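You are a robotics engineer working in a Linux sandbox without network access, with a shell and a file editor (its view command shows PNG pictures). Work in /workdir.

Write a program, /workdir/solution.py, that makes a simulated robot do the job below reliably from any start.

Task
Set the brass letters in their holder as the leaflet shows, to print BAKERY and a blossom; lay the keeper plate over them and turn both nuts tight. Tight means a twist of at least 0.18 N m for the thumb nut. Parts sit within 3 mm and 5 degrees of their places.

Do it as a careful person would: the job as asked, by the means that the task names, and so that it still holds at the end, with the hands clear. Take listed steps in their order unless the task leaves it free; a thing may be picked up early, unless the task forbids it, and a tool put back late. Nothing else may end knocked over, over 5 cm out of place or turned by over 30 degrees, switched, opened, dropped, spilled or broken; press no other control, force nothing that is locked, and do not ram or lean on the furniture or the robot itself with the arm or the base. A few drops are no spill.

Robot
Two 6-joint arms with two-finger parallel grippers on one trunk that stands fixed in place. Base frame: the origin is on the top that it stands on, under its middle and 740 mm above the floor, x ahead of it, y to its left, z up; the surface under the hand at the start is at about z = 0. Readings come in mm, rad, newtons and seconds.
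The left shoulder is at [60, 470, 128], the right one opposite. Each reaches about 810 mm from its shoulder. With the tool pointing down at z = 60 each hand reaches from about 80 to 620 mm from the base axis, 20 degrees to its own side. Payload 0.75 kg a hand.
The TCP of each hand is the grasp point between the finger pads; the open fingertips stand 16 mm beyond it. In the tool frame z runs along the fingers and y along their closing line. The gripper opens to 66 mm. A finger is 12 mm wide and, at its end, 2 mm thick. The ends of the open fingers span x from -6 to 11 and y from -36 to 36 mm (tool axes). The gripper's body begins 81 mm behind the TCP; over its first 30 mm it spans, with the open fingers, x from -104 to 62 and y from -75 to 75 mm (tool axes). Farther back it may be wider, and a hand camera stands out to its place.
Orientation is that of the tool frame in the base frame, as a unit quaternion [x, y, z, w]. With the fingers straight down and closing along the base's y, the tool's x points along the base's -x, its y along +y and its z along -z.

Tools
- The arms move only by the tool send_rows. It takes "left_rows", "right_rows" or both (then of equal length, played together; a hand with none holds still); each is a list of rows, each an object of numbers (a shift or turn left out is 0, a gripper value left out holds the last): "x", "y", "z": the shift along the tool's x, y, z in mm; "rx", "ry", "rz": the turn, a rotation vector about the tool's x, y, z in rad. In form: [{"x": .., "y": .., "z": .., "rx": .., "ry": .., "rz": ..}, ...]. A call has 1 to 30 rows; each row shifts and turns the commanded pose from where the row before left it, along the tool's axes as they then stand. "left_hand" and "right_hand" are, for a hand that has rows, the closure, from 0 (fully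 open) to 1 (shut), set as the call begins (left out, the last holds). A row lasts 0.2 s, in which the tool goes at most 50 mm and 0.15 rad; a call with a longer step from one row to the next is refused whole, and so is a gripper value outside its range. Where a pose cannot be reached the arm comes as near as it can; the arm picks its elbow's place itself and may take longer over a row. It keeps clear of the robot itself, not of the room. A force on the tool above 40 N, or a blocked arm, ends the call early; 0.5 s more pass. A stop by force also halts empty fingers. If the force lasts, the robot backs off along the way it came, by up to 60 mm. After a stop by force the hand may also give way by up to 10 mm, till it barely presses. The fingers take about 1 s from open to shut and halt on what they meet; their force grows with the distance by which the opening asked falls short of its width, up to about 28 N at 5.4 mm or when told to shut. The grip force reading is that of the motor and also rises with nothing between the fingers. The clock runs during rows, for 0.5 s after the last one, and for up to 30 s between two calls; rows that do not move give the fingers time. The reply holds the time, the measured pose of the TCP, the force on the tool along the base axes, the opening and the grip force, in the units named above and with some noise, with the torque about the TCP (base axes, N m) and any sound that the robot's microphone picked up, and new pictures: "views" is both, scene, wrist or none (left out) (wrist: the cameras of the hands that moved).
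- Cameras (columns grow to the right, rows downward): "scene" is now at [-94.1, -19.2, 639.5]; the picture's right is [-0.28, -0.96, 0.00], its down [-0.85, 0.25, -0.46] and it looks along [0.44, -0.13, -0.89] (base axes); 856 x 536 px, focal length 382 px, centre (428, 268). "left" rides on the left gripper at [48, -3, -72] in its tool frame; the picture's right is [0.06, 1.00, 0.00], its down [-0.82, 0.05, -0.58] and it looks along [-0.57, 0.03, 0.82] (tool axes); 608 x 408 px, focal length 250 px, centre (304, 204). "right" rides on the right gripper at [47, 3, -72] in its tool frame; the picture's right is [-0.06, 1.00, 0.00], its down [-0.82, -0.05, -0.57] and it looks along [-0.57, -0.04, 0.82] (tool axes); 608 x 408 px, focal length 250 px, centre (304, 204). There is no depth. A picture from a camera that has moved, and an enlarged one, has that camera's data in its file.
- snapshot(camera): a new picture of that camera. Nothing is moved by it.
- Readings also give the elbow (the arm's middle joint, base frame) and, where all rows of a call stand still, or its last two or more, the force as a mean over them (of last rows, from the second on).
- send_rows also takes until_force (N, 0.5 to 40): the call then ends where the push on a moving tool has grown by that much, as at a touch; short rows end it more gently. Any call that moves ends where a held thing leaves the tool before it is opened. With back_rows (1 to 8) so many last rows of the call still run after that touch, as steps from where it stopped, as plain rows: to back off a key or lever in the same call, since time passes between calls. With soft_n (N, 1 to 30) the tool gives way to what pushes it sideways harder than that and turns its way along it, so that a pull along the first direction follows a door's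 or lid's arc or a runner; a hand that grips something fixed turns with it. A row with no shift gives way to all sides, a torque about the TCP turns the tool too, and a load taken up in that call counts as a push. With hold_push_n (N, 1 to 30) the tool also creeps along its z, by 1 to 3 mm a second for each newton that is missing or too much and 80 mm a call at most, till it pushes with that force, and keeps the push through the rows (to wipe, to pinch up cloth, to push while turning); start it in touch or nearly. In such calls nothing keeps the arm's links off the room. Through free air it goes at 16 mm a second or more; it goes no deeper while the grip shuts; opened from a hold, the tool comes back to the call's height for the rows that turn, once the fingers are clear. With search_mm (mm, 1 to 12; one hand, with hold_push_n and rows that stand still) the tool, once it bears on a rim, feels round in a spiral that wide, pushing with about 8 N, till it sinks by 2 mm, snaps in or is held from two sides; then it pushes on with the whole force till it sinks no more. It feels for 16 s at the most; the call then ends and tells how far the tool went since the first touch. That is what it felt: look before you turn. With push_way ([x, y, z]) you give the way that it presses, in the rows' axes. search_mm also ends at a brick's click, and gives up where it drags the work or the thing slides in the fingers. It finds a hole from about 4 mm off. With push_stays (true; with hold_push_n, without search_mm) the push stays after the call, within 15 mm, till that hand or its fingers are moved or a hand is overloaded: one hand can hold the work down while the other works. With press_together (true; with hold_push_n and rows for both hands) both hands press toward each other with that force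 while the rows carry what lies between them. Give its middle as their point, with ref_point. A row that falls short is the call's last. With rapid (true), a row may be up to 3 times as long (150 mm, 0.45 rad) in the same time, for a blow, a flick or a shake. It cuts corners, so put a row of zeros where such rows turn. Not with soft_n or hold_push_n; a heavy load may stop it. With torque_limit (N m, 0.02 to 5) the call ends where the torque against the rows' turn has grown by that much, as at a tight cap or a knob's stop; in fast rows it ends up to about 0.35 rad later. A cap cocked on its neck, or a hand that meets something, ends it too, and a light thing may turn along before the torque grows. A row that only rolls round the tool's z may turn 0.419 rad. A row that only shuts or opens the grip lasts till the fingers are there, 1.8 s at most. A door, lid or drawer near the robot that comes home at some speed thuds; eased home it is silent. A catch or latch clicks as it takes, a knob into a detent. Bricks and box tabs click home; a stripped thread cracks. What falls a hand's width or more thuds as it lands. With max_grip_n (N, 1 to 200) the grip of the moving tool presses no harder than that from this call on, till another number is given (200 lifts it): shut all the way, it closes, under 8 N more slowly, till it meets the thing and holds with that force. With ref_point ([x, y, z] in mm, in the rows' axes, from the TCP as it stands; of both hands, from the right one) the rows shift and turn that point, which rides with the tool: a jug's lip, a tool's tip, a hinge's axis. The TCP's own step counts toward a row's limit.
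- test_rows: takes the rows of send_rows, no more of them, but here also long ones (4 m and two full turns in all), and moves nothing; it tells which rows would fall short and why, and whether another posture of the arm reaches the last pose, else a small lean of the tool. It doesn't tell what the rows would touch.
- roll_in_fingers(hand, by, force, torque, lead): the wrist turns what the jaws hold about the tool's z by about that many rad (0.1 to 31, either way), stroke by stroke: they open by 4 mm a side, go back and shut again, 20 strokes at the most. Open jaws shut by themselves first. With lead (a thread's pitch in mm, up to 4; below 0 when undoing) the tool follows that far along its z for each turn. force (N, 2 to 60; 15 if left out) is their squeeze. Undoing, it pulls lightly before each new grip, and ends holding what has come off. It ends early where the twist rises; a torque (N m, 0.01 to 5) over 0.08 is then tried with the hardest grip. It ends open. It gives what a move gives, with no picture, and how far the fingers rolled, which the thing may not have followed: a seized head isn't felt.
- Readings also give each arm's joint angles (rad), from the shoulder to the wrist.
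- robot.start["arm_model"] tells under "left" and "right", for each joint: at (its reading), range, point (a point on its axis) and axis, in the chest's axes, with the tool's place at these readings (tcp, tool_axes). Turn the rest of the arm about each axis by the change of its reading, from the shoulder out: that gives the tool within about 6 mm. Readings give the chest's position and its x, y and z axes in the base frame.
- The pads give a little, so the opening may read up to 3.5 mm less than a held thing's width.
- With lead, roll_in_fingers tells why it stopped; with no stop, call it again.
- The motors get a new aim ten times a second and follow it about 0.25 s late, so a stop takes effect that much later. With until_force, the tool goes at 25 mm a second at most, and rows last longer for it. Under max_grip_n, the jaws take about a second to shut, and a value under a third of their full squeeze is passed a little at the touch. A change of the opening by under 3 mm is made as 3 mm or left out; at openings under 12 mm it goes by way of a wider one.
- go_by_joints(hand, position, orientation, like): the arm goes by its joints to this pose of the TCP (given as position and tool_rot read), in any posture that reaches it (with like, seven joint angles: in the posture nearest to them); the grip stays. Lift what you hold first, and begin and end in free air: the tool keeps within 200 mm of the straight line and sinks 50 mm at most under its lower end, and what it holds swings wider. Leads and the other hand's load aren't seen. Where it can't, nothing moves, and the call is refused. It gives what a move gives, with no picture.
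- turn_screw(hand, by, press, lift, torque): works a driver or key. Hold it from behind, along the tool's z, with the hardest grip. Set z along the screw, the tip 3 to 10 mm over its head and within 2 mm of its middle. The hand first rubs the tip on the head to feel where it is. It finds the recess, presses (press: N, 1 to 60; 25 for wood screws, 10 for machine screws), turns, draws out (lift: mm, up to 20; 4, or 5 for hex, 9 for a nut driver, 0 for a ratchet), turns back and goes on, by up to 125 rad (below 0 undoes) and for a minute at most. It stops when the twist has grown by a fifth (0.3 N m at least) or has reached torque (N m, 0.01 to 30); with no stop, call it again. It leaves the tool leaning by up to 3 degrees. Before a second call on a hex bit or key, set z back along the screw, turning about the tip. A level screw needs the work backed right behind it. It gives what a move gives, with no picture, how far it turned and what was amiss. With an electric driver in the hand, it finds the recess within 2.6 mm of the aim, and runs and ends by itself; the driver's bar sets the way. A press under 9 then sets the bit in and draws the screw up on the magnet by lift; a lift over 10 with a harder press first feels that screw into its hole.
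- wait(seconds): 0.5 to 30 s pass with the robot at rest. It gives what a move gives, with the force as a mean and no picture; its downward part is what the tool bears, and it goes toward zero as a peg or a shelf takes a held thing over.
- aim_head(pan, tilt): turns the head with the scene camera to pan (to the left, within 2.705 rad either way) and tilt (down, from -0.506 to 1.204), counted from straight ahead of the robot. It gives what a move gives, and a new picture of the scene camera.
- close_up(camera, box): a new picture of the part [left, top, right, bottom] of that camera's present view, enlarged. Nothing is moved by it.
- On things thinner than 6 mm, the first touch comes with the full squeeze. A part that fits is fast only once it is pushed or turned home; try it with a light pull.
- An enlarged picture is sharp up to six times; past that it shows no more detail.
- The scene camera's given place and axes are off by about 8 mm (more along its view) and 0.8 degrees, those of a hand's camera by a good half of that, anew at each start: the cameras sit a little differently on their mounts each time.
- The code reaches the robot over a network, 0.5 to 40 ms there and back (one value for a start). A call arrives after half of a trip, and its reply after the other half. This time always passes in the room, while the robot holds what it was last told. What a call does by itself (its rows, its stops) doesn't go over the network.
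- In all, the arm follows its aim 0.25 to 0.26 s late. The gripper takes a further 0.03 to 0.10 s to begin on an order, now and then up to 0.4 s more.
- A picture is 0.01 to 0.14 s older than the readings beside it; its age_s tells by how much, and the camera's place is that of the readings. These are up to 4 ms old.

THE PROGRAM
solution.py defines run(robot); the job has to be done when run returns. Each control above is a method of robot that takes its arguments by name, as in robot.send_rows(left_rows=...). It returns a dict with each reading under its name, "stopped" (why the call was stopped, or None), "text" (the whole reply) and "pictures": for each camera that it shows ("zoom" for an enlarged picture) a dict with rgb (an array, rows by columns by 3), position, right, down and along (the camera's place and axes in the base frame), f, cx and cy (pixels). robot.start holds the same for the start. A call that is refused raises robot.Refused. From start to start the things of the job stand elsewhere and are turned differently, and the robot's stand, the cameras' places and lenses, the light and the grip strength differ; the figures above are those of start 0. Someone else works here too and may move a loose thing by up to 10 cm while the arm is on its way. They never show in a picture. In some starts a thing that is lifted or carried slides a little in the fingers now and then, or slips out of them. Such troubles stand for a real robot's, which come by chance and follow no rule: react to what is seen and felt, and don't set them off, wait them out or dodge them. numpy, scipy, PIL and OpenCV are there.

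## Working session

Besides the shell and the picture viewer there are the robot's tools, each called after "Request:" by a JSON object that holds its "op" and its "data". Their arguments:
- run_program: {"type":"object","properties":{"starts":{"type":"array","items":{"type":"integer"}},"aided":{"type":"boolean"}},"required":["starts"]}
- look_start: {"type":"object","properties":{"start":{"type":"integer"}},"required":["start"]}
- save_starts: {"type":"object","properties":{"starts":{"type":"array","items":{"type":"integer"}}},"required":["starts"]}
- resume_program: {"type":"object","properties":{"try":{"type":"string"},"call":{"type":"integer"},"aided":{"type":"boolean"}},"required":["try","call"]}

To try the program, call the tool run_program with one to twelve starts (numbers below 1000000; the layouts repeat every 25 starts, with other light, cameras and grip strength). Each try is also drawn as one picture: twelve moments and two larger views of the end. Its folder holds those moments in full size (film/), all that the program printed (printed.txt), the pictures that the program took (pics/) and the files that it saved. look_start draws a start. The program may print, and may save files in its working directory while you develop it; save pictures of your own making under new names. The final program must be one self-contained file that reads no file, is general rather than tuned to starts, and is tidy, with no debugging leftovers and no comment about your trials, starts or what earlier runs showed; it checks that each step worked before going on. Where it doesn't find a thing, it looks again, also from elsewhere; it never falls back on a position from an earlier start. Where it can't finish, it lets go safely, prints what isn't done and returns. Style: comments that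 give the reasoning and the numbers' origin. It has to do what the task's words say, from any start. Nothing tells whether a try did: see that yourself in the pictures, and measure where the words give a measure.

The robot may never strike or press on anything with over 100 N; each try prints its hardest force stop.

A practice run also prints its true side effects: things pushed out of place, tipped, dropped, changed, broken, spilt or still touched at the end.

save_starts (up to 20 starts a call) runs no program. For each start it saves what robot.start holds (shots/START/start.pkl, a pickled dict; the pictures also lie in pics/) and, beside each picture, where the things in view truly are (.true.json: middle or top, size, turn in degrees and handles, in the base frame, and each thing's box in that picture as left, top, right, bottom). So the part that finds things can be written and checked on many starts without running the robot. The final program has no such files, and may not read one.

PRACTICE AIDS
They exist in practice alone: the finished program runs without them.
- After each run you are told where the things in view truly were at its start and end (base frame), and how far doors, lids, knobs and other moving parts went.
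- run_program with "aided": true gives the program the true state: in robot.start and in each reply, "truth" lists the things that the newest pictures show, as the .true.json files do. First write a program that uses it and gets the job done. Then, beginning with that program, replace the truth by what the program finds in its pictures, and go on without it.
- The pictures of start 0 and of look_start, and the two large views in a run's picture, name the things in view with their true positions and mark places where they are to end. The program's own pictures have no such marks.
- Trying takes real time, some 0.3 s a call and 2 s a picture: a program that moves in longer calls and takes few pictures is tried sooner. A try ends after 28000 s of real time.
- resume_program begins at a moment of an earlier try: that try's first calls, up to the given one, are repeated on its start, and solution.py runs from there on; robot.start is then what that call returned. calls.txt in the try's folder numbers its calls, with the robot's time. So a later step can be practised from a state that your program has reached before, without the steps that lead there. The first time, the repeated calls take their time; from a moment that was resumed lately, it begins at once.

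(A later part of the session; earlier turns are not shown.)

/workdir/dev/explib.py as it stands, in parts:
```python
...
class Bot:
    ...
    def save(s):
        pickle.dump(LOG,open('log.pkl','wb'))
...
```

```bash
cd /workdir && cat tab.py mont.py && python3 tab.py 2>/dev/null | head -40; python3 -c "
import pickle,numpy as np
from PIL import Image
p=pickle.load(open('runs/010_start4/pics.pkl','rb'))
print(p.keys())
for t in p['truth']: print({k:t[k] for k in t if k!='box'})
Image.fromarray(p['full']['rgb']).resize((1284,804)).save('pics/a.png')
p=pickle.load(open('runs/009_start10/pics.pkl','rb')); print(p.keys())
p=pickle.load(open('runs/008_start35/pics.pkl','rb')); print(p.keys())
p=pickle.load(open('runs/007_start10/pics.pkl','rb')); print(p.keys())
"
```

```text
import json,pickle,glob
for s in range(40):
    try: T=json.load(open(f'shots/{s}/pics/000_scene.true.json'))['things']
    except: continue
    d=pickle.load(open(f'shots/{s}/start.pkl','rb'))
    print(s,d['head pan, tilt'],d['left_position'],d['right_position'],d['scene']['position'] if 'scene' in d else '', d['pictures']['scene']['position'], d['pictures']['scene']['f'],d['pictures']['left']['f'])
    print('   ',' | '.join(f"{t['name'].replace('letter ','').replace(' block','')} {t['centre'][0]:.0f},{t['centre'][1]:.0f},{t['yaw']:.0f}"+(f" T{t['tilt']}" if t['tilt'] else '') for t in T))
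import sys
from PIL import Image
def mont(files,out,cols=2,scale=1.0):
    ims=[Image.open(f).convert('RGB') for f in files]
    w=max(i.width for i in ims); h=max(i.height for i in ims)
    rows=(len(ims)+cols-1)//cols
    im=Image.new('RGB',(w*cols,h*rows))
    for i,x in enumerate(ims): im.paste(x,((i%cols)*w,(i//cols)*h))
    if scale!=1: im=im.resize((int(im.width*scale),int(im.height*scale)),Image.LANCZOS)
    im.save(out)
if __name__=='__main__':
    mont(sys.argv[4:],sys.argv[1],int(sys.argv[2]),float(sys.argv[3]))
0 [-0.284, 1.089] [349.0, 46.7, 213.8] [312.1, -165.2, 237.6]  [-94.1 -19.2 639.5] 382.4 249.5
    b 324,171,20 | a -9,-131,118 | k 179,214,-90 | e 277,20,-103 | r 223,-477,126 | y 154,119,-99 | blossom 201,-341,-2 | keeper plate 255,-193,-91 | thumb nut 101,333,2 | thumb nut 288,-357,45 | leaflet 478,-164,-102 | keeper rest 255,-193,-91 | type holder 160,-110,-90 | p 70,80,-86 | f 80,-380,-85 | gold foil reel 560,-440,90
1 [0.173, 1.086] [346.9, 60.9, 213.8] [340.2, -243.3, 251.7]  [-92.1  11.7 639.8] 331.7 249.5
    b 1,225,58 | a 2,-267,-73 | k 346,-64,157 | e 350,97,94 | r 164,-327,-45 | y 123,190,86 | blossom 275,-308,35 | keeper plate 274,-88,-81 | thumb nut 151,353,-163 | thumb nut 71,-137,-128 | leaflet 508,-93,-93 | keeper rest 274,-88,-81 | type holder 160,-110,-90 | p 70,80,-86 | gold foil reel 560,-440,90 | f 80,-380,-85
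2 [-0.099, 1.201] [356.7, 218.1, 215.9] [342.3, -80.8, 214.3]  [-100.6   -5.9  632.5] 397.9 249.5
    b 241,126,-2 | a 179,-396,-142 | k 120,334,33 | e 249,241,-108 | r 66,-225,12 | y 214,-103,172 | blossom 3,-160,-106 | keeper plate 274,-112,-92 | thumb nut 22,83,-46 | thumb nut 112,-299,-143 | leaflet 441,-177,-83 | keeper rest 274,-112,-92 | type holder 160,-110,-90 | p 70,80,-86 | f 80,-380,-85 | gold foil reel 560,-440,90
3 [-0.033, 1.183] [326.5, 134.0, 215.2] [311.3, -168.3, 265.6]  [-99.   -2.1 633.4] 399.9 249.5
    b 119,116,108 | a 3,-226,71 | k 22,157,43 | e -11,82,-155 | r 327,-312,-68 | y 172,279,-60 | blossom 29,-117,-109 | keeper plate 278,-21,-74 | thumb nut 241,178,-80 | thumb nut 245,-207,-68 | leaflet 490,-179,-84 | keeper rest 278,-21,-74 | type holder 160,-110,-90 | p 70,80,-86 | f 80,-380,-85 | gold foil reel 560,-440,90
4 [0.038, 1.201] [351.4, 29.8, 212.8] [390.5, -437.5, 299.7]  [-100.3    2.2  632.4] 380.0 249.5
    b 64,183,141 | a 285,-376,-165 | k 6,84,52 | e -66,266,14 | r 208,-307,176 | y 232,182,156 | blossom 46,-255,-167 | keeper plate 225,-60,-90 | thumb nut 187,93,-57 | thumb nut 285,-46,-77 | leaflet 440,-61,-96 | keeper rest 225,-60,-90 | gold foil reel 510,-390,90 | silver foil reel 490,-470,90 | type holder 110,-60,-90 | p 20,130,-86
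5 [-0.284, 1.201] [394.5, 470.2, 202.0] [377.7, -453.7, 309.7]  [-102.7  -16.9  632.4] 409.7 249.5
    b 75,175,-163 | a 0,-235,19 | k 107,62,84 | e -27,105,-88 | r 193,-278,33 | y 172,98,98 | blossom 188,-493,-161 | keeper plate 214,-118,-86 | thumb nut 96,124,81 | thumb nut 147,-338,-3 | leaflet 458,700,-90 | gold foil reel 510,-440,90 | silver foil reel 490,-520,90 | leaflet 414,-66,-80
6 [-0.042, 1.176] [301.3, 185.1, 274.0] [320.8, -145.8, 215.4]  [-98.4  -2.6 633.8] 345.1 249.5
    b 21,147,145 | a 59,-72,-52 | k 213,218,68 | e 124,173,76 | r 26,-319,119 | y 212,141,-152 | blossom 37,-198,68 | keeper plate 312,-34,-87 | thumb nut 47,247,72 | thumb nut 275,-208,-80 | keeper rest 312,-34,-87 | leaflet 500,-20,-84 | type holder 160,-60,-90 | p 70,130,-86 | f 80,-330,-85 | gold foil reel 560,-390,90
7 [-0.012, 1.147] [347.1, 62.4, 213.9] [304.9, -179.5, 251.1]  [-95.8  -0.8 635.7] 432.7 249.5
    b 284,133,86 | a 358,-19,96 | k 177,197,127 | e 11,351,-39 | r 163,-370,108 | y 83,275,125 | blossom 298,-262,-82 | keeper plate 275,-94,-85 | thumb nut 58,202,-28 | thumb nut 73,-54,20 | leaflet 497,-58,-93 | keeper rest 275,-94,-85 | type holder 160,-60,-90 | p 70,130,-86 | f 80,-330,-85 | gold foil reel 560,-390,90
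8 [-0.075, 1.101] [286.9, 19.1, 213.6] [343.4, -238.1, 258.2]  [-92.4  -5.  638.8] 325.2 249.5
    b 6,199,-26 | a -27,-233,0 | k 251,42,180 | e 227,244,-10 | r 170,-297,51 | y 242,169,131 | blossom 78,-256,145 | keeper plate 227,-110,-75 | thumb nut 136,148,50 | thumb nut 234,-320,157 | leaflet 437,-57,-83 | keeper rest 227,-110,-75 | type holder 110,-60,-90 | gold foil reel 510,-390,90 | p 20,130,-86 | silver foil reel 490,-470,90
9 [-0.232, 1.054] [282.6, 62.3, 269.3] [355.4, -218.7, 215.9]  [-90.5 -16.4 642. ] 345.5 249.5
    b 132,169,21 | a 347,-191,24 | k 247,198,121 | e 190,120,-167 | r 118,-284,173 | y 35,222,-95 | blossom 142,-241,80 | keeper plate 264,-96,-85 | thumb nut 289,97,-29 | thumb nut 302,-424,-38 | keeper rest 264,-96,-85 | leaflet 523,-24,-91 | type holder 160,-60,-90 | gold foil reel 560,-390,90 | p 70,130,-86 | silver foil reel 540,-470,90
10 [-0.161, 1.19] [343.0, 81.6, 213.9] [343.1, -239.0, 261.3]  [-100.3   -9.8  633. ] 425.7 249.5
    b 202,290,10 | a 36,-158,11 | k 83,206,-45 | e 99,160,-87 | r 193,-299,141 | y 265,132,-110 | blossom 258,-272,-14 | keeper plate 293,-114,-89 | thumb nut 79,-49,31 | thumb nut 18,-301,-155 | leaflet 473,-109,-96 | keeper rest 293,-114,-89 | type holder 160,-110,-90 | p 70,80,-86 | gold foil reel 560,-440,90 | f 80,-380,-85
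11 [-0.346, 1.126] [305.1, 180.3, 293.0] [340.3, -92.3, 214.3]  [-98.1 -22.4 637.1] 367.0 249.5
    b 228,62,-2 | a 30,-234,-177 | k 118,244,165 | e 210,227,-110 | r 224,3,158 | y 294,104,152 | blossom 129,-332,-90 | keeper plate 289,-71,-89 | thumb nut 0,186,-18 | thumb nut 334,-383,-101 | leaflet 447,-109,-92 | keeper rest 289,-71,-89 | type holder 160,-110,-90 | p 70,80,-86 | f 80,-380,-85 | gold foil reel 560,-440,90
12 [-0.11, 0.937] [333.9, 114.1, 240.0] [324.7, -138.6, 237.8]  [-80.8  -8.8 650.8] 325.1 249.5
    b 223,257,-64 | a 54,-280,107 | k 220,135,-65 | e 135,196,-153 | r 363,-153,17 | y 73,355,146 | blossom 299,-373,-130 | keeper plate 265,-108,-97 | thumb nut 136,132,72 | thumb nut 202,-356,-128 | keeper rest 265,-108,-97 | leaflet 509,-63,-85 | type holder 160,-110,-90 | p 70,80,-86 | f 80,-380,-85 | gold foil reel 560,-440,90
13 [-0.216, 1.183] [287.1, 3.9, 213.3] [318.1, -271.9, 276.9]  [-100.3  -13.2  633.4] 360.1 249.5
    b 150,193,-45 | a 241,-248,-23 | k 163,69,51 | e 127,249,104 | r 7,-187,-4 | y 263,152,-96 | blossom 153,-314,-127 | keeper plate 221,-82,-92 | thumb nut 34,146,145 | thumb nut 179,-386,12 | leaflet 395,-142,-87 | keeper rest 221,-82,-92 | type holder 110,-110,-90 | gold foil reel 510,-440,90 | p 20,80,-86 | silver foil reel 490,-520,90
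14 [-0.11, 1.107] [348.9, 49.5, 234.3] [334.6, -251.3, 275.1]  [-93.   -7.4 638.4] 405.7 249.5
    b 165,238,40 | a 301,-363,16 | k 165,154,-177 | e 325,92,87 | r 259,-266,3 | y 12,341,-44 | blossom 45,-287,-172 | keeper plate 251,-23,-95 | thumb nut 328,-81,19 | thumb nut 228,-338,45 | leaflet 474,-123,-87 | keeper rest 251,-23,-95 | type holder 160,-60,-90 | gold foil reel 560,-390,90 | p 70,130,-86 | f 80,-330,-85
15 [-0.564, 1.201] [349.2, 43.4, 213.7] [397.5, -314.7, 260.0]  [-109.6  -31.9  632.4] 322.8 249.5
    b 221,98,98 | a -62,-54,-167 | k 45,220,-53 | e 183,-14,-163 | r 209,-389,-139 | y 210,193,31 | blossom 162,-246,-56 | keeper plate 254,-46,-89 | thumb nut 322,153,-37 | thumb nut -31,-332,-57 | leaflet 437,-118,-96 | keeper rest 254,-46,-89 | gold foil reel 510,-390,90 | silver foil reel 490,-470,90 | type holder 110,-60,-90 | p 20,130,-86
16 [-0.211, 1.028] [342.3, 81.9, 214.4] [354.9, -220.1, 215.7]  [-88.3 -15.4 643.9] 347.7 249.5
    b 44,220,-90 | a 236,-286,82 | k 41,120,-59 | e 98,128,132 | r 233,-93,170 | y 129,79,-108 | blossom 234,-388,157 | keeper plate 317,-151,-98 | thumb nut 281,184,113 | thumb nut 215,-452,15 | leaflet 487,-28,-92 | keeper rest 317,-151,-98 | type holder 160,-110,-90 | p 70,80,-86 | gold foil reel 560,-440,90 | f 80,-380,-85
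17 [-0.33, 1.201] [361.9, 208.5, 215.7] [331.3, -121.8, 214.8]  [-103.5  -19.4  632.4] 347.8 249.5
    b 143,83,-89 | a 278,-331,171 | k -1,114,-107 | e 265,93,-64 | r -2,-189,89 | y 49,169,80 | blossom 50,-124,-148 | keeper plate 268,-110,-90 | thumb nut 315,240,103 | thumb nut 131,-311,-63 | leaflet 487,-128,-94 | keeper rest 268,-110,-90 | type holder 160,-110,-90 | p 70,80,-86 | f 80,-380,-85 | gold foil reel 560,-440,90
18 [-0.208, 1.138] [287.4, 9.4, 213.5] [327.4, -326.0, 254.8]  [-96.6 -13.4 636.3] 420.5 249.5
    b 230,-37,87 | a 36,-94,-90 | k 54,273,37 | e 82,192,113 | r 226,-337,-66 | y 31,190,-143 | blossom 28,-279,54 | keeper plate 323,-108,-82 | thumb nut 217,200,-121 | thumb nut 84,-279,116 | keeper rest 323,-108,-82 | type holder 160,-110,-90 | leaflet 496,-131,-93 | p 70,80,-86 | gold foil reel 560,-440,90 | f 80,-380,-85
19 [-0.332, 1.107] [285.8, 40.6, 265.0] [287.5, -206.8, 293.8]  [-96.4 -21.9 638.3] 325.9 249.5
    b 253,-47,-100 | a 205,-274,168 | k 189,154,7 | e 53,-123,-92 | r 1,-123,-20 | y 22,145,-156 | blossom 422,-348,50 | keeper plate 276,-214,-93 | thumb nut 185,233,121 | thumb nut 218,-396,-154 | keeper rest 276,-214,-93 | leaflet 509,-45,-91 | type holder 160,-110,-90 | p 70,80,-86 | f 80,-380,-85 | gold foil reel 560,-440,90
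dict_keys(['full', 'truth', 0, 1, 2, 3, 4, 5, 6, 7, 8, 9, 13, 'left', 'right'])
{'name': 'letter b block', 'centre': [64.0, 183.0, 12.0], 'size': [18.0, 28.0, 23.0], 'yaw': 141.0, 'tilt': 0, 'foot_top_z': [0.0, 23.0]}
{'name': 'letter a block', 'centre': [285.0, -376.0, 12.0], 'size': [20.0, 28.0, 23.0], 'yaw': -165.0, 'tilt': 0, 'foot_top_z': [0.0, 23.0]}
{'name': 'letter k block', 'centre': [6.0, 84.0, 12.0], 'size': [21.0, 28.0, 23.0], 'yaw': 52.0, 'tilt': 0, 'foot_top_z': [0.0, 23.0]}
{'name': 'letter e block', 'centre': [-66.0, 266.0, 12.0], 'size': [17.0, 28.0, 23.0], 'yaw': 14.0, 'tilt': 0, 'foot_top_z': [0.0, 23.0]}
{'name': 'letter r block', 'centre': [208.0, -307.0, 12.0], 'size': [20.0, 28.0, 23.0], 'yaw': 176.0, 'tilt': 0, 'foot_top_z': [0.0, 23.0]}
{'name': 'letter y block', 'centre': [232.0, 182.0, 12.0], 'size': [20.0, 28.0, 23.0], 'yaw': 156.0, 'tilt': 0, 'foot_top_z': [0.0, 23.0]}
{'name': 'blossom block', 'centre': [46.0, -255.0, 12.0], 'size': [20.0, 28.0, 23.0], 'yaw': -167.0, 'tilt': 0, 'foot_top_z': [0.0, 23.0]}
{'name': 'keeper plate', 'centre': [225.0, -60.0, 17.0], 'size': [235.0, 48.0, 5.0], 'yaw': -90.0, 'tilt': 0, 'foot_top_z': [14.0, 19.0]}
{'name': 'thumb nut', 'centre': [187.0, 93.0, 5.0], 'size': [26.0, 26.0, 10.0], 'yaw': -57.0, 'tilt': 0, 'foot_top_z': [0.0, 11.0]}
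{'name': 'thumb nut', 'centre': [285.0, -46.0, 5.0], 'size': [26.0, 26.0, 10.0], 'yaw': -77.0, 'tilt': 0, 'foot_top_z': [0.0, 11.0]}
{'name': 'silver foil reel', 'centre': [490.0, -470.0, 30.0], 'size': [54.0, 54.0, 60.0], 'yaw': 90.0, 'tilt': 0, 'foot_top_z': [0.0, 60.0]}
{'name': 'gold foil reel', 'centre': [510.0, -390.0, 50.0], 'size': [54.0, 54.0, 100.0], 'yaw': 90.0, 'tilt': 0, 'foot_top_z': [0.0, 100.0]}
{'name': 'cake slice blank right side', 'centre': [167.0, 693.0, 1.0], 'moves': 'turns', 'axis': [-0.95, -0.3, 0.0], 'pivot': [158.0, 721.0, 1.0], 'now': -0.0, 'shut_open': [90.0, 0.0]}
{'name': 'letter f block', 'centre': [30.0, -330.0, 12.0], 'size': [16.0, 28.0, 23.0], 'yaw': -85.0, 'tilt': 0, 'foot_top_z': [0.0, 23.0]}
{'name': 'cake slice blank right ear', 'centre': [59.0, 660.0, 1.0], 'handles': [[42.0, 659.0, 1.0]], 'moves': 'turns', 'axis': [-0.3, 0.95, 0.0], 'pivot': [81.0, 665.0, 1.0], 'now': -0.0, 'shut_open': [107.0, 0.0]}
{'name': 'brown slice lid', 'centre': [257.0, -759.0, 16.0], 'size': [68.0, 91.0, 32.0], 'yaw': -170.0, 'tilt': 0, 'foot_top_z': [0.0, 33.0]}
dict_keys(['fing0', 'fing1', 'fing2', 'j01', 'j0-1', 'j11', 'j1-1', 'j21', 'j2-1', 'j31', 'j3-1', 'j41', 'j4-1', 'j51', 'j5-1', 'roll0', 'roll1', 'roll2', 'roll3', 'roll4', 'roll5', 'touch'])
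dict_keys(['fing0', 'fing1', 'fing2', 'fing3', 'fing4', 'r0', 'r1', 'r2', 'r3', 'r4', 'nut0', 'nut1', 'hold0', 'hold0z', 'hold1', 'hold1z', 'hold2', 'hold2z', 'hold3', 'hold3z', 'hold4', 'hold4z', 'holdb0', 'holdb1', 'holdb2', 'holdb3', 'holdb4', 'keep0', 'keep1', 'keep2', 'keep3'])
dict_keys(['b_full', 'b', 'k_full', 'k', 'e_full', 'e', 'y_full', 'y', 'y2_full', 'y2', 'y3_full', 'y3', 'p_full', 'p', 'lf0_full', 'lf0', 'lf1_full', 'lf1', 'lf2_full', 'lf2', 'blossom_full', 'blossom', 'r_full', 'r', 'a_full', 'a', 'nut_full', 'nut', 'nut2_full', 'nut2', 'f_full', 'f', 'pend_full', 'pend', 'stud_full', 'stud', 'pend2_full', 'pend2', 'pside_full', 'pside', 'stud2_full', 'stud2', 'rf0_full', 'rf0', 'rf1_full', 'rf1', 'rf2_full', 'rf2'])
```

View /workdir/pics/a.png

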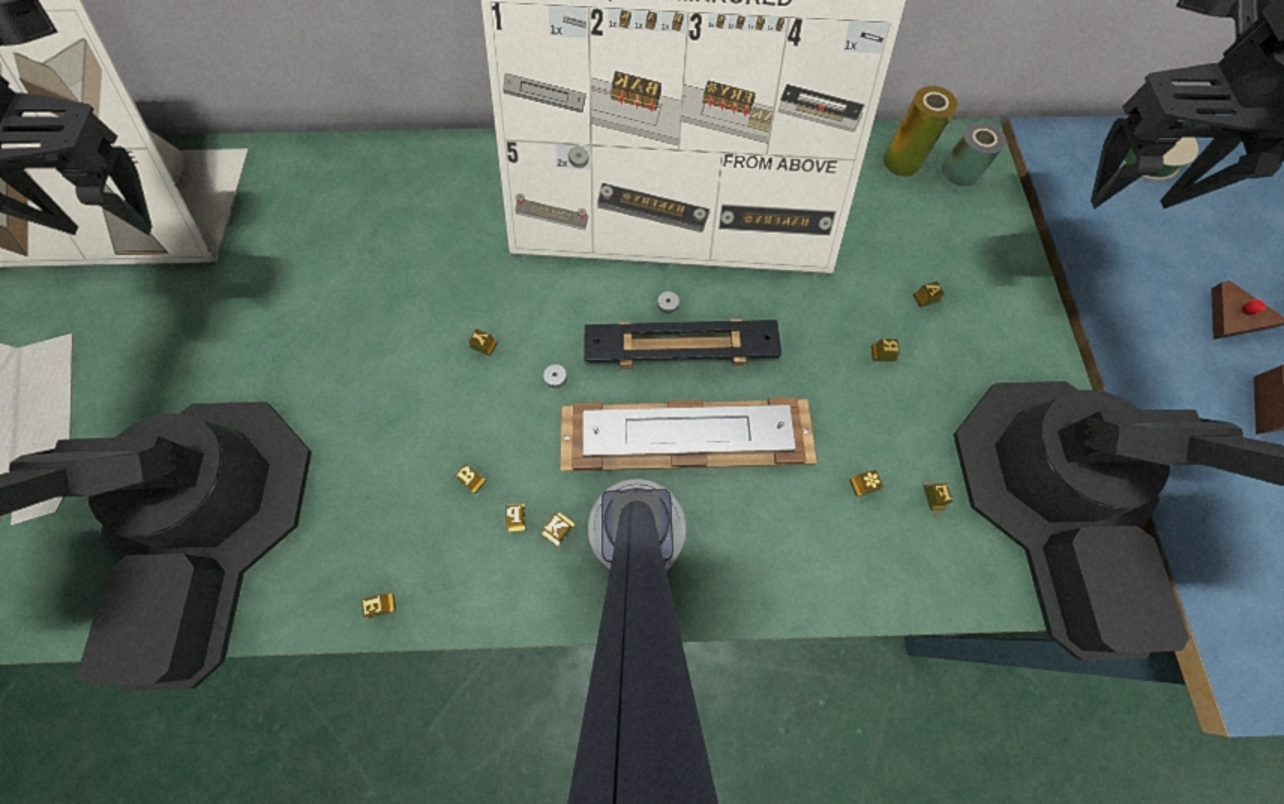

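```bash
cd /workdir && python3 -c "
import pickle,numpy as np
from PIL import Image
p=pickle.load(open('runs/008_start35/pics.pkl','rb'))
q=pickle.load(open('runs/010_start4/pics.pkl','rb'))
ims=[p[k]['rgb'] for k in ('r2','hold1','keep0','nut0')]
k=np.array(Image.fromarray(q[7]['rgb']).resize((608,408)))
ims+= [k,np.array(Image.fromarray(p['keep2']['rgb']).resize((608,408)))]
print([i.shape for i in ims])
ims=[np.array(Image.fromarray(i).resize((608,408))) for i in ims]
Image.fromarray(np.vstack([np.hstack(ims[:2]),np.hstack(ims[2:4]),np.hstack(ims[4:])])).save('pics/a.png')
"; cat dev/e5.py | head -70
```

```text
[(408, 608, 3), (408, 608, 3), (408, 608, 3), (408, 608, 3), (408, 608, 3), (408, 608, 3)]
def run(robot):
    b=Bot(robot); h='right'; pics={}
    T={t['name']:t for t in robot.start['truth']}
    def zoom(name,box):
        r=b.call('close_up',camera=h,box=box); p=pics[name]=r['pictures']['zoom']; p['tool']=b.pose(h); p['w']=b.st[h+'_gripper_width']; p['q']=b.st[h+'_joint angles']
    def qq(): return np.delete(b.st[h+'_joint angles'],2)
    cmd=list(b.pose(h))
    def goto(ps,hold=1,**kw):
        rows=[]
        for p,R in ps:
            rv=Rot.from_matrix(cmd[1].T@R).as_rotvec(); n=int(max(1,np.ceil(np.linalg.norm(p-cmd[0])/25),np.ceil(np.linalg.norm(rv)/0.14))); d=(p-cmd[0])/n
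            for i in range(n):
                rows.append(dict(zip(('x','y','z','rx','ry','rz'),map(float,[*(cmd[1].T@d),*(rv/n)])))); cmd[0]=cmd[0]+d; cmd[1]=cmd[1]@turn(rv/n)
        rows+=[{'x':0.}]*hold
        for i in range(0,len(rows),30): r=b.call('send_rows',**{h+'_rows':rows[i:i+30]},**kw)
        return r
    b.move('left',[300,470,220],down(180))
    goto([(np.array([300,-400,200.]),down(-120))])
    for k,cl in enumerate((0,0.7,0.5)):
        goto([],6,right_hand=cl); zoom(f'fing{k}',[159,78,449,272])
    goto([],6,right_hand=0.3)
    H=np.array(T['type holder']['centre'],float)
    p=np.array([H[0],H[1]+45,70.]); R=down(-90)
    goto([(p+[0,0,40],R),(p,R)]); q0=ik(h,p,R); print('q0',q0,qq()-q0)
    np.set_printoptions(precision=1)
    t0=time.time()
    for j in range(6):
        e=np.eye(6)[j]; out=[]
        for s in (1,-1):
            goto([fk(h,q0+s*e*a) for a in (0.03,0.06,0.06,0.04,0.02,0.01,0)]); out.append((qq()-q0)*1000); zoom(f'j{j}{s}',[104,0,504,268])
        print(j,out[0],out[1])
    # all joints together
    rng=np.random.default_rng(1)
    for amp in (0.03,0.05):
      out=[]
      for k in range(6):
        pp=p+rng.uniform(-2,2,3); RR=turn(rng.uniform(-.02,.02,3))@R; q=ik(h,pp,RR); dq=ik(h,pp+[0,0,amp*600],RR)-q; dq[[0,3,5]]=np.array([0.6,1.5,1.5])*amp
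        goto([fk(h,q+dq*a) for a in (0.5,1,1,0.6,0.3,0.1,0)]); out.append(np.r_[(qq()-q)*1000,b.pose(h)[0]-pp])
      print(dq*1000,np.mean(out,0),np.std(out,0))
    for k in range(6):
        pp=pp-[0,0,3]; goto([(pp,RR)]); print('down',(qq()-ik(h,pp,RR))*1000,b.pose(h)[0]-pp)
    goto([],10); print('creep',(qq()-ik(h,pp,RR))*1000,b.pose(h)[0]-pp)
    p=np.array([H[0],H[1]-60,80.])
    for k,yaw in enumerate((-90,-135,-180,-225,-45,0)):
        goto([(p,down(-90))]*(k==4)+[(p,down(yaw))],3); r=b.call('snapshot',camera=h); x=pics[f'roll{k}']=r['pictures'][h]; x['tool']=b.pose(h); x['w']=b.st[h+'_gripper_width']; x['q']=b.st[h+'_joint angles']
    # touch the holder's top with the fingertips
    p=np.array([H[0],H[1]+20,60.]); goto([(p,down(-90))],4,right_hand=0.42)
    for z in range(50,20,-3):
        goto([(np.array([p[0],p[1],z]),down(-90))],2); print(z,b.pose(h)[0],np.array(b.st['right_ft_force']))
        if z==26: zoom('touch',[104,0,504,268])
    goto([(p+[0,0,60],down(-90))]); print(b.st['t'])
    pickle.dump(pics,open('pics.pkl','wb'))
```

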